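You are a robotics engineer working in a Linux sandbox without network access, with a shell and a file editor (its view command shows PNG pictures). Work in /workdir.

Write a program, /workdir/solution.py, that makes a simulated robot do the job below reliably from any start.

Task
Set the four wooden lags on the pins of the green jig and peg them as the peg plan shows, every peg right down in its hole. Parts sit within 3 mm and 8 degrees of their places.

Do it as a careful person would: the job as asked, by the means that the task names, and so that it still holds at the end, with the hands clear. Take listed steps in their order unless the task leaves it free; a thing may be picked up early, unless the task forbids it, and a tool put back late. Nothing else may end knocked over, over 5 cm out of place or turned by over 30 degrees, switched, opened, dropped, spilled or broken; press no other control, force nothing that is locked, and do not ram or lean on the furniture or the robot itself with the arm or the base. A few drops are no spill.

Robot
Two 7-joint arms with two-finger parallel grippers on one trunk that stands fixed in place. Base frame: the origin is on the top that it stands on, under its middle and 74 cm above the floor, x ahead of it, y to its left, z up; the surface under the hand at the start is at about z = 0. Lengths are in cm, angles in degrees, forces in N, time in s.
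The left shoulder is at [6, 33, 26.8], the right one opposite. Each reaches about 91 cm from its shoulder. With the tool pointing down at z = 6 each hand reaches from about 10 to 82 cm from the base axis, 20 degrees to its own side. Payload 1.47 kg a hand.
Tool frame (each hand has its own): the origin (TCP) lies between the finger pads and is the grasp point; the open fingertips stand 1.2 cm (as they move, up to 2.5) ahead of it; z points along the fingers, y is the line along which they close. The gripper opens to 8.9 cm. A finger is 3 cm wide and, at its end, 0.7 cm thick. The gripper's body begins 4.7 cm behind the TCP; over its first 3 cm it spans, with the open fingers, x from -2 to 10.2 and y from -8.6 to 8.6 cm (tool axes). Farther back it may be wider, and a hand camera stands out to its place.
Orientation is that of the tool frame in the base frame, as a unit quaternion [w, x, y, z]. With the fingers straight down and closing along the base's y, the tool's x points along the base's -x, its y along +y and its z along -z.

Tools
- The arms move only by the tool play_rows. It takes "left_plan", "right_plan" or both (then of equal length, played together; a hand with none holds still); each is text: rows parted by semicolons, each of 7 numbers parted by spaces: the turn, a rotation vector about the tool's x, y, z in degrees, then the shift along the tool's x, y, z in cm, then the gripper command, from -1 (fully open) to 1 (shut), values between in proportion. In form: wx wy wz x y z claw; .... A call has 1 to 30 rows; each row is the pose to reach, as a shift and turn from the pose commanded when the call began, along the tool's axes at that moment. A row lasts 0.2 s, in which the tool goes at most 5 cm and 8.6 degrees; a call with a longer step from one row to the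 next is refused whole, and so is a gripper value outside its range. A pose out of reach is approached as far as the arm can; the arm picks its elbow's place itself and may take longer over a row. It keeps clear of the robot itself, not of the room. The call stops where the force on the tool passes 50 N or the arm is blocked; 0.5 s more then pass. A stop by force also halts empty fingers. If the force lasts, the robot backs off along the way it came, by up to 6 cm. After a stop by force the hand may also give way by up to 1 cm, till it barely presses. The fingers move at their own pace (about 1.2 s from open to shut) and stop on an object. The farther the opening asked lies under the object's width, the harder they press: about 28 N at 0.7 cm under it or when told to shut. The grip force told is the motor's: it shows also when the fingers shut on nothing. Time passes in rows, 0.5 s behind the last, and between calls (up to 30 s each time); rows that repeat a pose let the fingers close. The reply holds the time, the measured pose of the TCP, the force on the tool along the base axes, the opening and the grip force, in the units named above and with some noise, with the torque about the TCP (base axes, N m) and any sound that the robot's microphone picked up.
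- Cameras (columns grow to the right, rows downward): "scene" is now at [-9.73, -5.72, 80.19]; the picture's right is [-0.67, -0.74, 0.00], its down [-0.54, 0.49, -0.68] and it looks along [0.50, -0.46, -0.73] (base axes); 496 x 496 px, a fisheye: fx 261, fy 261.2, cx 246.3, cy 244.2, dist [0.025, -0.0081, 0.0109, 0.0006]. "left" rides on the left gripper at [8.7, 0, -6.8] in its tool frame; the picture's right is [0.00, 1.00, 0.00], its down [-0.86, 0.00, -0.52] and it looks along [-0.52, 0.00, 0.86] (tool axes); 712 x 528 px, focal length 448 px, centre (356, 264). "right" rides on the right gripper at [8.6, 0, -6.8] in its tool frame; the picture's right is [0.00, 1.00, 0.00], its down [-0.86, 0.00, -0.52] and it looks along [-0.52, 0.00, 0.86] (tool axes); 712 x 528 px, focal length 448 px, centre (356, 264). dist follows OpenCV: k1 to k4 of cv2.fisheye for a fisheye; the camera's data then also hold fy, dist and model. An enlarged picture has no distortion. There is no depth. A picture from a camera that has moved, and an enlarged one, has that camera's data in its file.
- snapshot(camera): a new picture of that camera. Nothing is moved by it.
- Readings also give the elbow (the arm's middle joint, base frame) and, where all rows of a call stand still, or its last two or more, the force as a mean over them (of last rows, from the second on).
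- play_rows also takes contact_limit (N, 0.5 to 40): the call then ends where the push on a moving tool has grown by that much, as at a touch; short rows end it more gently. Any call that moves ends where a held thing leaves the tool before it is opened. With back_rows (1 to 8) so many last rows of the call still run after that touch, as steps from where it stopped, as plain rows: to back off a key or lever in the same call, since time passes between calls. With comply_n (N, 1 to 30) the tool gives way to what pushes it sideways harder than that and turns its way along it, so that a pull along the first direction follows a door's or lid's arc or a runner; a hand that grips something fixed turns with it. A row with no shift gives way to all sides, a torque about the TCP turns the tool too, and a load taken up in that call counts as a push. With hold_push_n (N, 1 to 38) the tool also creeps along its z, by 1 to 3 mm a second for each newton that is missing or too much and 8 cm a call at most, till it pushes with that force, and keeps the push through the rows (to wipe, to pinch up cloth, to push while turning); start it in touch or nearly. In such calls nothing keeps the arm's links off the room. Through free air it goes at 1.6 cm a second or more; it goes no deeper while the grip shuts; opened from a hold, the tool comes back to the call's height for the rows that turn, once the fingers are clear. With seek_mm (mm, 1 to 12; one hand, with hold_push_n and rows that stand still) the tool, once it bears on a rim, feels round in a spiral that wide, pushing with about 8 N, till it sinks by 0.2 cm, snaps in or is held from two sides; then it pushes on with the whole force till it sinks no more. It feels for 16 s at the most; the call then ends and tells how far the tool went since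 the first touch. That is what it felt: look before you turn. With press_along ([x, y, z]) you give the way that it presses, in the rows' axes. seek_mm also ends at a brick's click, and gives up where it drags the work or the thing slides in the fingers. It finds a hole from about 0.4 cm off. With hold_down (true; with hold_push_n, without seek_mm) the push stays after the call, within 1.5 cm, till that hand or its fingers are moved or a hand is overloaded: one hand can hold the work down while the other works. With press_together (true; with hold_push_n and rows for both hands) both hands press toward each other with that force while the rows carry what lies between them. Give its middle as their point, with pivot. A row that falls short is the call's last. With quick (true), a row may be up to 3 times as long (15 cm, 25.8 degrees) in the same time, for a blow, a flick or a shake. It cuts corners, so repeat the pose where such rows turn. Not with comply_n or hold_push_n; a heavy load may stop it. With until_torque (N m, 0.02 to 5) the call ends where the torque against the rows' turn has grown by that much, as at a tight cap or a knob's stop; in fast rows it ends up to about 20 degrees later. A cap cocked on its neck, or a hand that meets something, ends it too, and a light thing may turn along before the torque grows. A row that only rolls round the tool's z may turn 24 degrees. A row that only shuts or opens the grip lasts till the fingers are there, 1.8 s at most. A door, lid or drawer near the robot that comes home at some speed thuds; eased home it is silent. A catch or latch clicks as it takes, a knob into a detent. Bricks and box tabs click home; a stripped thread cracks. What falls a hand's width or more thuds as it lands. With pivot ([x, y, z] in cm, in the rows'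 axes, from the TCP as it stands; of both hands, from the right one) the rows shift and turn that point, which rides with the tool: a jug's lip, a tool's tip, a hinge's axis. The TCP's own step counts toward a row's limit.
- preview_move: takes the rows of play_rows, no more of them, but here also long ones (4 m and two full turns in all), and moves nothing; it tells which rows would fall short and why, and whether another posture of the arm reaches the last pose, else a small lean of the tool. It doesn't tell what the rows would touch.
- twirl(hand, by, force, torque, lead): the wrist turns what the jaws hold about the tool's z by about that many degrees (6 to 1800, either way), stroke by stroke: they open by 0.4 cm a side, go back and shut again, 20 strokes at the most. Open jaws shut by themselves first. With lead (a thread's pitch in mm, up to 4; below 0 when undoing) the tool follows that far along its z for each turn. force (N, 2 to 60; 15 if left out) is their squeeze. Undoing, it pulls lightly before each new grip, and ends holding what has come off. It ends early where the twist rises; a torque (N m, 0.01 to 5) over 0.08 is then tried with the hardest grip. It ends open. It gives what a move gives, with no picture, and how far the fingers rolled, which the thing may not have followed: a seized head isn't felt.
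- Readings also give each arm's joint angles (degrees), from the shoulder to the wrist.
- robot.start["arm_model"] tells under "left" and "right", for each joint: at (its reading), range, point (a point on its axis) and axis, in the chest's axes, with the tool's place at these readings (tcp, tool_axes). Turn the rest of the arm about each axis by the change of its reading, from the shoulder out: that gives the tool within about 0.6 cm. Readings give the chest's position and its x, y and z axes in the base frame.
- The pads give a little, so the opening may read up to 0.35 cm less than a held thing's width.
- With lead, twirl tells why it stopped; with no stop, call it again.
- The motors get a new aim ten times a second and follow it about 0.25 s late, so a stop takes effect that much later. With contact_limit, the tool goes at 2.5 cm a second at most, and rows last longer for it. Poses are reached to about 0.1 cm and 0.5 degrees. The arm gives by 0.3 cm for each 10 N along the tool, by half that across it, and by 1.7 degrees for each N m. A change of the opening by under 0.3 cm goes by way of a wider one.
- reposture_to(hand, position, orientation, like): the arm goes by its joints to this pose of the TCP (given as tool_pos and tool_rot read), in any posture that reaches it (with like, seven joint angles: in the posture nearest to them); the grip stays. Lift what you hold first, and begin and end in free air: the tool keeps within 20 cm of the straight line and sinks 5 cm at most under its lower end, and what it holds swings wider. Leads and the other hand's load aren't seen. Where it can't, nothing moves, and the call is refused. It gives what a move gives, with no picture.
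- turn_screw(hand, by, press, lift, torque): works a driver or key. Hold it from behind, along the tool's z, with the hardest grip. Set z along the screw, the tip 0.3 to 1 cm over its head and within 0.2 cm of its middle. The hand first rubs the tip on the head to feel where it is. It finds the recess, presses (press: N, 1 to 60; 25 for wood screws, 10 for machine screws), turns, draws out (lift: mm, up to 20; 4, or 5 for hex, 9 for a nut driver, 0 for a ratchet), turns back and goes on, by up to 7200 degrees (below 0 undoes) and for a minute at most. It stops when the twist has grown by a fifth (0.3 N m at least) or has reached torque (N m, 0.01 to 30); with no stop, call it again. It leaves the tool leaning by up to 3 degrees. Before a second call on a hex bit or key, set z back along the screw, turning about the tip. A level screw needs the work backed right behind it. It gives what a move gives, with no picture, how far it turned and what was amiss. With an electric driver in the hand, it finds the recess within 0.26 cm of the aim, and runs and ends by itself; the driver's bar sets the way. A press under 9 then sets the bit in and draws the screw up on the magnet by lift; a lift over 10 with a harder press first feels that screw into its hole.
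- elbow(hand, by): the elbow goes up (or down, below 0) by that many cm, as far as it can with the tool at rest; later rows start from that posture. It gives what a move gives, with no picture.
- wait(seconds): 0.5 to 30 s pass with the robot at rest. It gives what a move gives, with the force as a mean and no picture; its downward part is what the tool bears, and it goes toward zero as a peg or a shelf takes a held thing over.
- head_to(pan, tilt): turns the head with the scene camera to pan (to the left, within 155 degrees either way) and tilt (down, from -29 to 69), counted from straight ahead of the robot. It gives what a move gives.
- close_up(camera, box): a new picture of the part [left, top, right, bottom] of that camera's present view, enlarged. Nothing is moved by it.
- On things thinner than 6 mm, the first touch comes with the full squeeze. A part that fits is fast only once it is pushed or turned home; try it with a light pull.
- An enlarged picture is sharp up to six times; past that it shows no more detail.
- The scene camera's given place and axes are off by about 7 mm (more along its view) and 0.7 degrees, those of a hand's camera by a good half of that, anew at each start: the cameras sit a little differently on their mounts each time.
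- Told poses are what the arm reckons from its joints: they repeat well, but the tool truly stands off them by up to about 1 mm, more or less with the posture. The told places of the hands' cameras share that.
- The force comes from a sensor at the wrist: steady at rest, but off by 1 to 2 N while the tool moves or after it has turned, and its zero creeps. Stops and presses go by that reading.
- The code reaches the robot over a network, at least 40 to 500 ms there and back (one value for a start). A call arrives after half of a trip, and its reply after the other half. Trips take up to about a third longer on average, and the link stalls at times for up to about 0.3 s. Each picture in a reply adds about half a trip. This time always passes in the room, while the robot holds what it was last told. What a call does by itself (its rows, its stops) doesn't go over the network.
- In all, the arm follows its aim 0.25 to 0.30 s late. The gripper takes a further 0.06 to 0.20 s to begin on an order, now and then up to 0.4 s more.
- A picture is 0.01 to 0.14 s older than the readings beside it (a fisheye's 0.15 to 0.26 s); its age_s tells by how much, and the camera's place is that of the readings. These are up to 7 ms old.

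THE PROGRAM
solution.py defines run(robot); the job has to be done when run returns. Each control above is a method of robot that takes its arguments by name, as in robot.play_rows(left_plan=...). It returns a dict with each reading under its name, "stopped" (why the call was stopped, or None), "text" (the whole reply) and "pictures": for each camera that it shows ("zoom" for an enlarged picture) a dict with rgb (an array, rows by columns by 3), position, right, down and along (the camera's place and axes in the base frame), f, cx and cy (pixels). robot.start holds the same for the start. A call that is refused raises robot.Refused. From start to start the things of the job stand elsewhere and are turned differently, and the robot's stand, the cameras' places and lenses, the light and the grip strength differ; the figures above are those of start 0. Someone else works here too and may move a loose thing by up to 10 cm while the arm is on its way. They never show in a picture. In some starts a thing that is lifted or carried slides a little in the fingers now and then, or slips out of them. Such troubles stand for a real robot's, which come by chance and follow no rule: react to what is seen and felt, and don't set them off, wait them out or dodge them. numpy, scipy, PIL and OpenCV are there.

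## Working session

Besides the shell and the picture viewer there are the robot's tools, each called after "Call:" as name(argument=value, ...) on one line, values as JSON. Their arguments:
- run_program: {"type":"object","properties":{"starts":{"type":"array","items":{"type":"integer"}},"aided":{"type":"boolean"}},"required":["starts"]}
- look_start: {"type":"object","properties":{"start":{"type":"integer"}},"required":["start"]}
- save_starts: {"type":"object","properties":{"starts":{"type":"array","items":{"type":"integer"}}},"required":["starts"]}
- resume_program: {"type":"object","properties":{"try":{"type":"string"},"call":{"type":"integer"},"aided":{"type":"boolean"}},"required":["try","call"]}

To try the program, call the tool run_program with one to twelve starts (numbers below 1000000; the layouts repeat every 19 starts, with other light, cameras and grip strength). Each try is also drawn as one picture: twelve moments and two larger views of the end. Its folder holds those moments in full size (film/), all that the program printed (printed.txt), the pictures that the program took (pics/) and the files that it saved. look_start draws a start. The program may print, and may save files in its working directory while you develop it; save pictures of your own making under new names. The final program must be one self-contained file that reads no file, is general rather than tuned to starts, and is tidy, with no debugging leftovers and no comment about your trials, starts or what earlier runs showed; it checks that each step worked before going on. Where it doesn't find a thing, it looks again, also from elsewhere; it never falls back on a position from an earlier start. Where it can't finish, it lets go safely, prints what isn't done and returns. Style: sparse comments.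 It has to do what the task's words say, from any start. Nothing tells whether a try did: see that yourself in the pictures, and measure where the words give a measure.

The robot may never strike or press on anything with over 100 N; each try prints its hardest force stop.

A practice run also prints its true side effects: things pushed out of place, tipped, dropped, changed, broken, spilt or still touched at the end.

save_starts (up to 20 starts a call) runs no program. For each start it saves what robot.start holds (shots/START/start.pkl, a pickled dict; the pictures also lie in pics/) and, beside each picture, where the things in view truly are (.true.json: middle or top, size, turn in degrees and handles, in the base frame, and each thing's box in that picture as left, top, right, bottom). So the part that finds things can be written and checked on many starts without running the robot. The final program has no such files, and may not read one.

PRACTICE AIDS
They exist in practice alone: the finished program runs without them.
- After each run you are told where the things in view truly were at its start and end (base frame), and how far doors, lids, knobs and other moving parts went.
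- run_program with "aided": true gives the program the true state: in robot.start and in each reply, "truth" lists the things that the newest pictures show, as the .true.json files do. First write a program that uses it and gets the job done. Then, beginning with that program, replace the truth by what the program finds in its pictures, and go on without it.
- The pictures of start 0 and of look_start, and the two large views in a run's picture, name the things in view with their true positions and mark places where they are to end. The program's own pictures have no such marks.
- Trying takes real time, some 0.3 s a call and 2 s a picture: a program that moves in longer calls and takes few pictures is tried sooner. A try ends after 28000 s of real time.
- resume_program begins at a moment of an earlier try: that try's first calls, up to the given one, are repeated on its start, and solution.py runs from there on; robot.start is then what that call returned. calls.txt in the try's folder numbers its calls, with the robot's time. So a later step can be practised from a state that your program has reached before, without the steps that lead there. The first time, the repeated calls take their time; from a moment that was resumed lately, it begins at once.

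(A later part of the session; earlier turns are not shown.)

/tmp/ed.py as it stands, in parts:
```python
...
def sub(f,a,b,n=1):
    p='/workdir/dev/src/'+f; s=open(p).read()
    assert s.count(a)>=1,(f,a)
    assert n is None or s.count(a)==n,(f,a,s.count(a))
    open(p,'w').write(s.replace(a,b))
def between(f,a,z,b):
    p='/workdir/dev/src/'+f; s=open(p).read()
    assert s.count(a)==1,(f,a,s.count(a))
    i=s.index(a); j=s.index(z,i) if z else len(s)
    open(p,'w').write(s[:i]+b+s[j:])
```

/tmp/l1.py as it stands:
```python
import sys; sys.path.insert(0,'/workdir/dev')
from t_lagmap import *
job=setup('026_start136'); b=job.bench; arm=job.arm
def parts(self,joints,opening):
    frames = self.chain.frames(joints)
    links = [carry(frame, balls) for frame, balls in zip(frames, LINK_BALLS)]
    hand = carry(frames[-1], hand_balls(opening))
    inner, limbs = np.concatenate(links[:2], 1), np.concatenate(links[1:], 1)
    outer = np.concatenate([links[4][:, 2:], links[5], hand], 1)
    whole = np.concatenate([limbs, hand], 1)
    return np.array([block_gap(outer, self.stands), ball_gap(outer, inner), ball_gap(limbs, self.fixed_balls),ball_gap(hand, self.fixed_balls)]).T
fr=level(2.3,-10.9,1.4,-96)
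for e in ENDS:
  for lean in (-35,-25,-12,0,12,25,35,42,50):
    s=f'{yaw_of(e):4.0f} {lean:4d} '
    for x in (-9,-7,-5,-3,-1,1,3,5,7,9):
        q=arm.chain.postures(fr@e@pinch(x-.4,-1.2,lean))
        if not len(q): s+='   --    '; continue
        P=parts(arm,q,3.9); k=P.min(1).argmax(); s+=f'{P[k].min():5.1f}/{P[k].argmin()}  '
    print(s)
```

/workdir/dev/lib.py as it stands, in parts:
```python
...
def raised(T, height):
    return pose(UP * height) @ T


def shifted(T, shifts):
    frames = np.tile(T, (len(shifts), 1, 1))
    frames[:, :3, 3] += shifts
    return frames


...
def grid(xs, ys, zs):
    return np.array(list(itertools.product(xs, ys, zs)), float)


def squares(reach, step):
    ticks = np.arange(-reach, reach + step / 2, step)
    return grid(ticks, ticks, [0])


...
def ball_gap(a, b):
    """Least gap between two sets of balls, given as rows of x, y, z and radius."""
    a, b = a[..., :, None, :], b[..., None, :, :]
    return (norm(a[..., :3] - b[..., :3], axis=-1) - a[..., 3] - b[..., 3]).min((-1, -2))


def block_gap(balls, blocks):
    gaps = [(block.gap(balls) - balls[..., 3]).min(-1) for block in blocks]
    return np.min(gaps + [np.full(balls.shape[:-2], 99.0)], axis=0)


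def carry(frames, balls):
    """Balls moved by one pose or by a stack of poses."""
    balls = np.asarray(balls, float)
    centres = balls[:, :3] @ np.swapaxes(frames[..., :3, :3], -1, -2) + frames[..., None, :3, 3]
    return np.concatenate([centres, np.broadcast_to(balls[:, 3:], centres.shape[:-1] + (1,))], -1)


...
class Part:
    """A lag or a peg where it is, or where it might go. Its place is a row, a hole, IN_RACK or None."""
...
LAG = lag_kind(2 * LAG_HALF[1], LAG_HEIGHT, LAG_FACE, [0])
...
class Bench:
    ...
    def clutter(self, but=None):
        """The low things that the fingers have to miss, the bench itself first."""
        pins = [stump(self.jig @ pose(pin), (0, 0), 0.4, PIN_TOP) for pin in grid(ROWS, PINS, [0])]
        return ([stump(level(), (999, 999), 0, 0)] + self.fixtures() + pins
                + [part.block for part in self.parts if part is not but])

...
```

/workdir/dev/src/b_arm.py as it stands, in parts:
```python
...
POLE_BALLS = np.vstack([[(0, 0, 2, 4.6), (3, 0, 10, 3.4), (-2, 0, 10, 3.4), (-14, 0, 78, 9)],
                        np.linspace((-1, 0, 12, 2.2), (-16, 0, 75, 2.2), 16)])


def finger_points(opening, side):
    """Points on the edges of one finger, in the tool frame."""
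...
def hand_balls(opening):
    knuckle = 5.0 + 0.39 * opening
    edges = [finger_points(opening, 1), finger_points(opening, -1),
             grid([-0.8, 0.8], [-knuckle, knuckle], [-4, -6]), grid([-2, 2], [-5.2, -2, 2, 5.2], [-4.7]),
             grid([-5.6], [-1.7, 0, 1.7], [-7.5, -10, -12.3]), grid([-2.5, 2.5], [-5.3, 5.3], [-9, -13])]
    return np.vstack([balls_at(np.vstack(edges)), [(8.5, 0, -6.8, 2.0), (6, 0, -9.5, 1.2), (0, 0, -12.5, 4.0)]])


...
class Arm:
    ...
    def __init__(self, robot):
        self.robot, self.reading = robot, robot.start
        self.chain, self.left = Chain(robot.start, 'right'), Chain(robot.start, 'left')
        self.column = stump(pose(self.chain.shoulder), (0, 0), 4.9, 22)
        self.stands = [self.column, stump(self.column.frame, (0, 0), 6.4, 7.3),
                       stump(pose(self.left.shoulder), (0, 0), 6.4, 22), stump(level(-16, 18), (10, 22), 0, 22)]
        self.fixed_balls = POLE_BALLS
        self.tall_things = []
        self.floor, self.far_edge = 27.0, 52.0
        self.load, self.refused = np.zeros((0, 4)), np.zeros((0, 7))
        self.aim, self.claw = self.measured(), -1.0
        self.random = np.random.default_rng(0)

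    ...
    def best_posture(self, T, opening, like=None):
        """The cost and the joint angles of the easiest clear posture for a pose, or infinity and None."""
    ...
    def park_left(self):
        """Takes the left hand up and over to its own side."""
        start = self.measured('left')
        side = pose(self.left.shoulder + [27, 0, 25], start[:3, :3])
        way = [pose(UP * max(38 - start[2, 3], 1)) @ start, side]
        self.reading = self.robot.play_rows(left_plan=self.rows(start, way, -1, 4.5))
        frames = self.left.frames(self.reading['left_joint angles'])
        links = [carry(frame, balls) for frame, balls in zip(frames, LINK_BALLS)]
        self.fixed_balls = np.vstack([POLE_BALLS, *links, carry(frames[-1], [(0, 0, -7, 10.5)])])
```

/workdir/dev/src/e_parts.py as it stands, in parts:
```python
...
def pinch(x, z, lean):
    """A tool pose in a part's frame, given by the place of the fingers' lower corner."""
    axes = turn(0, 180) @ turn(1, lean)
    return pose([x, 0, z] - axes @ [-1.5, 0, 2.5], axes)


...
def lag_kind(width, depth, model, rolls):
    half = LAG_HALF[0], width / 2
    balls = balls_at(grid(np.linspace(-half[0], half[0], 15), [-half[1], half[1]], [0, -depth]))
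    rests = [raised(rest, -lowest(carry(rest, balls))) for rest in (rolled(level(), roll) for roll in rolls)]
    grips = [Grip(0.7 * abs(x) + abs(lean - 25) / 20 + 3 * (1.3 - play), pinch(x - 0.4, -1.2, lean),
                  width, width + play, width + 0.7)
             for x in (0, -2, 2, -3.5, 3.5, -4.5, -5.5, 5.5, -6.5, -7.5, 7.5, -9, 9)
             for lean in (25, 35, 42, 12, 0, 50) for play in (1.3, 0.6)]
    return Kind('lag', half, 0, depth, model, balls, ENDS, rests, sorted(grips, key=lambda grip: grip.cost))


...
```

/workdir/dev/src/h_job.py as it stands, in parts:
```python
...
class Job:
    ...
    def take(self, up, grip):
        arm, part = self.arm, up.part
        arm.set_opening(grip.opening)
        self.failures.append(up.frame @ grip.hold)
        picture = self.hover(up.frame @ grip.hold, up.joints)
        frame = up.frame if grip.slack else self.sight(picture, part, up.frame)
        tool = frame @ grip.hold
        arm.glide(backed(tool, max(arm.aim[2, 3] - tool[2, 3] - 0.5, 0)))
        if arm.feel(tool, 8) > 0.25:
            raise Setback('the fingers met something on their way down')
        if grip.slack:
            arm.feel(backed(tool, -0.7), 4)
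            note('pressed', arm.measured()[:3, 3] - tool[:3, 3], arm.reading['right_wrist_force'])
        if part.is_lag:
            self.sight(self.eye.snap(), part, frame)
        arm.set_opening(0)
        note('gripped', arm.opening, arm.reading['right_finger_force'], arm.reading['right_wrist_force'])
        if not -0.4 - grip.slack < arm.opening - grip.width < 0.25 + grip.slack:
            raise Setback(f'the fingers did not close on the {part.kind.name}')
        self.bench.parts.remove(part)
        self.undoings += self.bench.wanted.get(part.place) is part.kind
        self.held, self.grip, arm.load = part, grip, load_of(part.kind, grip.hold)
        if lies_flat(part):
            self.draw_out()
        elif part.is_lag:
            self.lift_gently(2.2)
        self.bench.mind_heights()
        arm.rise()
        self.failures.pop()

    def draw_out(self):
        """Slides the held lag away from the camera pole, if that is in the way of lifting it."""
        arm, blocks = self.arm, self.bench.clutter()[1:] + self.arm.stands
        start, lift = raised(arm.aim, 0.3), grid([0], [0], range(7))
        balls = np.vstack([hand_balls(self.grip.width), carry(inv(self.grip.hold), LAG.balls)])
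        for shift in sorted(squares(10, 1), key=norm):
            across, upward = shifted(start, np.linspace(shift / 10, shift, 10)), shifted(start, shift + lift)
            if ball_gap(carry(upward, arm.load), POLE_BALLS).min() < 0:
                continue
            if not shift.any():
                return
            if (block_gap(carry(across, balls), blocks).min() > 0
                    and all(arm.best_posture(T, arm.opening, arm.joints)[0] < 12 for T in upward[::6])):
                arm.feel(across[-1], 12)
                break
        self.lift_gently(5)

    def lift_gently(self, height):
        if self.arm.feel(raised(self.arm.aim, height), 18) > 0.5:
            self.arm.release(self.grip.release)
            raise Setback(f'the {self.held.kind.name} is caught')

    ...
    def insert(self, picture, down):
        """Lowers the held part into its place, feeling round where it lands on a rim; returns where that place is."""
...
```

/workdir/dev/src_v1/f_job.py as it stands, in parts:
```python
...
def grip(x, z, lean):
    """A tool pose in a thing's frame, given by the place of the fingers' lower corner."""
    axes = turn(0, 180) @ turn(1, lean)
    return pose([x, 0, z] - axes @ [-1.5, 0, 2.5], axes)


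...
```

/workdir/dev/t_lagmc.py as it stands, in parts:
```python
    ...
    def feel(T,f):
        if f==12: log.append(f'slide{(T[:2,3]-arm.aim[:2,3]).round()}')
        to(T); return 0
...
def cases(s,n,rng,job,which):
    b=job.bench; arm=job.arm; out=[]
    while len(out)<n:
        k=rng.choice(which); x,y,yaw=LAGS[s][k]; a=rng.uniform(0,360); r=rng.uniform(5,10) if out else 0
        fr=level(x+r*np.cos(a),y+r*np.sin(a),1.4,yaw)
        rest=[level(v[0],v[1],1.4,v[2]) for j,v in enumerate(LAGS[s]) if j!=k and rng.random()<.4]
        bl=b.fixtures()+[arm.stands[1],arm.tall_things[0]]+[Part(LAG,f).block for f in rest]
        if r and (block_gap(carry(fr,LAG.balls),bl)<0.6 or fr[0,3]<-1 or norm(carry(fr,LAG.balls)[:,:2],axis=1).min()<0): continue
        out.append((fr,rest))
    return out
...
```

View /workdir/v/a.png

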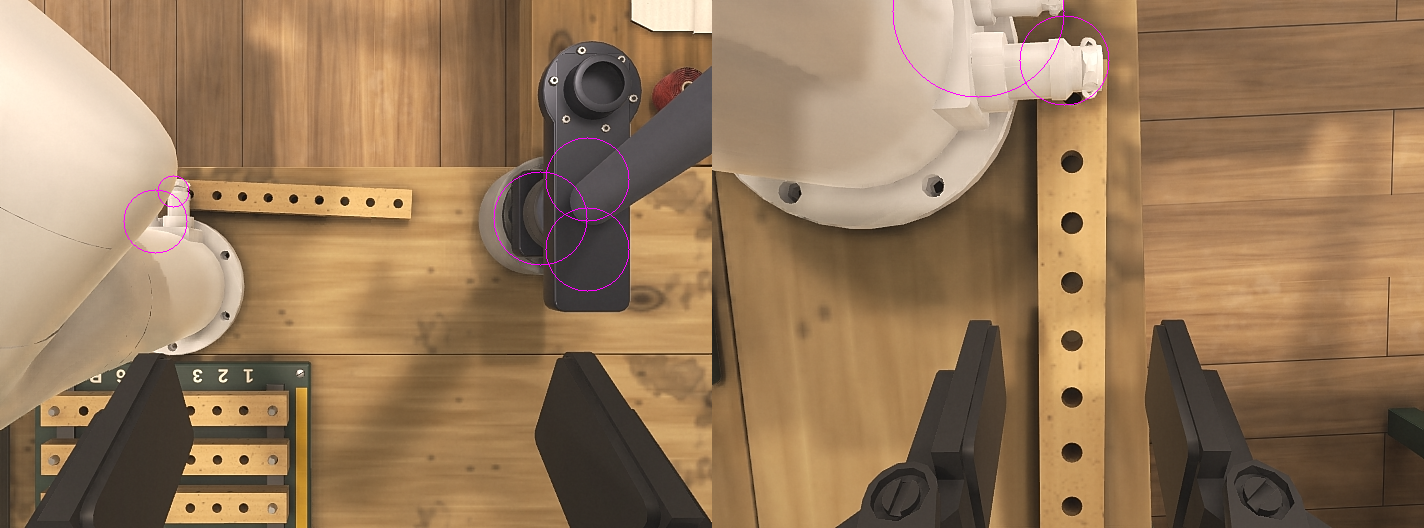

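```bash
cd /workdir; python3 - <<'E'
import sys; sys.path.insert(0,'dev')
from ed import *
sub('b_arm.py',"""                        np.linspace((-1, 0, 12, 2.2), (-16, 0, 75, 2.2), 16)])
""","""                        np.linspace((-1, 0, 12, 2.2), (-16, 0, 75, 2.2), 16)])
PLUG_BALL = (-0.7, -32.7, 4.5, 3.3)
TRUNK_BALLS = np.vstack([POLE_BALLS, PLUG_BALL])
""")
sub('b_arm.py',"self.fixed_balls = POLE_BALLS","self.fixed_balls = TRUNK_BALLS")
sub('b_arm.py',"np.vstack([POLE_BALLS, *links","np.vstack([TRUNK_BALLS, *links")
between('h_job.py',"    def draw_out(self):","    def lift_gently",'''    def slides(self, lag, hold, opening, shift):
        """Whether a lag on the bench, and the hand with it, have room to shift sideways."""
        frames = shifted(raised(lag.frame, 0.3), np.linspace(0 * shift, shift, 12))
        balls = np.vstack([LAG.balls, carry(hold, hand_balls(opening))])
        room = block_gap(carry(frames, balls), self.bench.clutter(lag) + self.arm.stands + self.arm.tall_things)
        return room.min() >= min(room[0], 0.1)

    def draw_out(self, frame):
        """Slides the held lag from under the camera pole's bracket or the arm's cable plugs before it is lifted."""
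        arm, lag = self.arm, Part(LAG, frame)
        for shift in sorted(squares(10, 1), key=norm):
            lift = shifted(raised(arm.aim, 0.3), shift + grid([0], [0], range(7)))
            if ball_gap(carry(lift, arm.load), TRUNK_BALLS).min() < 0:
                continue
            if not shift.any():
                return
            if (self.slides(lag, self.grip.hold, self.grip.width, shift)
                    and all(arm.best_posture(T, arm.opening, arm.joints)[0] < 12 for T in lift[::6])):
                arm.feel(lift[0], 12)
                break
        self.lift_gently(5)

''')
sub('h_job.py',"self.draw_out()","self.draw_out(frame)")
E
python3 dev/build.py; sed -i 's/fr\[0,3\]<-1 or/fr[0,3]<-2.5 or/; s/POLE_BALLS/TRUNK_BALLS/; s/bl)<0.6/bl)<0.2/' dev/t_lagmc.py; cd dev; time timeout 570 python3 t_lagmc.py 24 [0] 2
```

```text
1980 lines
2 [5.3 0.2] -94 UNDONE 15s |1 r1/0s r1/0s |2 r1/0s r1/0s
9 [-0.  -8.9] -59  3s |2 r1/0s r1/0s |3 r1/0s POLE-1.3 r3/0s
9 [ 1.  -9.7] -59  3s |2 r1/0s r1/0s |3 r1/0s POLE-1.5 r3/0s
18 [4.4 0.5] -85 UNDONE 16s |2 r1/0s r1/0s
456 undone 2 bad 2 slides 176 cpu 2.1116591238552633
real	8m36.275s
user	16m4.633s
sys	0m4.610s
```

```bash
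cd /workdir; sed -i 's/^fr=level.*/fr=level(*map(float,sys.argv[1:3]),1.4,float(sys.argv[3]))/; s/for x in (-9,-7,-5,-3,-1,1,3,5,7,9)/for x in (-11.5,-10.5,-9,-7.5,6,7.5,9,9.5)/' /tmp/l1.py; python3 /tmp/l1.py 5.3 0.2 -94;  python3 /tmp/l1.py 4.4 0.5 -85 | head -6
```

```text
   0  -35    --       --       --       --       --       --       --       --    
   0  -25  -1.5/3   -2.1/3     --       --       --       --       --       --    
   0  -12  -1.8/3   -1.9/3   -2.3/3   -1.8/3    0.1/3    1.5/3     --       --    
   0    0  -2.1/3   -2.7/3   -3.0/3   -2.5/3   -2.1/3   -0.7/3    0.8/3    1.3/3  
   0   12  -0.2/3   -1.1/3   -2.1/3   -2.7/3   -2.0/3   -2.2/3   -1.1/3   -0.7/3  
   0   25   0.0/2    1.0/2    0.5/3   -0.6/3   -2.4/3   -2.1/3   -2.4/3   -2.7/3  
   0   35  -3.7/2   -2.8/2   -1.4/2   -0.2/0   -2.8/3   -3.3/3   -3.3/3   -3.1/3  
   0   42  -5.7/2   -5.0/2   -4.2/0   -3.5/0   -2.5/2   -3.5/3   -4.0/3   -4.1/3  
   0   50  -7.2/2   -6.9/0   -6.9/0   -6.3/0   -2.4/3   -2.9/3   -4.0/3   -4.3/3  
 180  -35  -4.1/3   -4.5/3   -4.5/3   -3.8/3   -0.9/0   -2.3/0   -3.7/0   -4.0/0  
 180  -25  -1.9/3   -2.6/3   -3.3/3   -3.5/3    2.3/3    2.1/2    0.7/2    0.2/2  
 180  -12  -1.8/3   -2.2/3   -2.2/3   -1.5/3    0.8/3    2.2/3    3.7/3    3.7/0  
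 180    0  -2.6/3   -3.0/3   -2.9/3   -2.0/3   -1.4/3    0.0/3    1.5/3    2.0/3  
 180   12    --     -1.6/3   -2.5/3   -2.7/3   -2.3/3   -1.7/3   -0.5/3   -0.1/3  
 180   25    --       --       --       --     -2.3/3   -1.8/3   -2.8/3   -2.6/3  
 180   35    --       --       --       --       --       --       --       --    
 180   42    --       --       --       --       --       --       --       --    
 180   50    --       --       --       --       --       --       --       --    
   0  -35    --       --       --       --       --       --       --       --    
   0  -25  -2.0/3   -2.4/3     --       --       --       --       --       --    
   0  -12  -2.2/3   -2.5/3   -3.1/3   -2.4/3    0.0/3    1.5/3     --       --    
   0    0  -2.7/3   -3.4/3   -3.9/3   -3.1/3   -2.2/3   -0.7/3    0.7/3    1.2/3  
   0   12  -0.5/3   -1.4/3   -2.6/3   -3.4/3   -2.1/3   -2.3/3   -1.1/3   -0.7/3  
   0   25  -0.0/2    0.9/2    0.2/3   -0.9/3   -2.7/3   -2.4/3   -2.5/3   -3.0/3  
```

```bash
cd /workdir; python3 - <<'E'
import sys; sys.path.insert(0,'dev')
from ed import *
sub('e_parts.py',"""pinch(x - 0.4, -1.2, lean),
                  width, width + play, width + 0.7)""","""
                  pinch(x - 0.4, -0.6 if lean < 0 else -1.2, lean), width, width + play, width + 0.7)""")
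sub('e_parts.py',"(1.3 - play), \n","(1.3 - play),\n")
sub('e_parts.py',"(25, 35, 42, 12, 0, 50)","(25, 35, 42, 12, 0, 50, -12)")
sub('e_parts.py',"abs(lean - 25) / 20 + 3 * (1.3 - play)","abs(lean - 25) / 20 + 4 * (lean < 0) + 3 * (1.3 - play)")
between('h_job.py',"    def slides(self","    def lift_gently",'''    def draw_out(self):
        """Slides the held lag from under the camera pole's bracket or the arm's cable plugs before it is lifted."""
        arm, blocks = self.arm, self.bench.clutter() + self.arm.stands
        start = raised(arm.aim, 0.3)
        balls = np.vstack([hand_balls(self.grip.width), carry(inv(self.grip.hold), LAG.balls)])
        for shift in sorted(squares(10, 1), key=norm):
            lift = shifted(start, shift + grid([0], [0], range(7)))
            if ball_gap(carry(lift, arm.load), TRUNK_BALLS).min() < 0:
                continue
            if not shift.any():
                return
            room = block_gap(carry(shifted(start, np.linspace(0, shift, 12)), balls), blocks)
            if room.min() >= min(room[0], 0.1) and all(arm.best_posture(T, arm.opening, arm.joints)[0] < 12
                                                       for T in lift[::6]):
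                arm.feel(lift[0], 12)
                break
        self.lift_gently(5)

''')
sub('h_job.py',"self.draw_out(frame)","self.draw_out()")
E
python3 dev/build.py; cd dev; time timeout 570 python3 t_lagmc.py 24 [0] 2 2 18
```

```text
1976 lines
48 undone 0 bad 0 slides 25 cpu 2.6893364455208335
real	1m7.806s
user	2m9.068s
sys	0m1.132s
```

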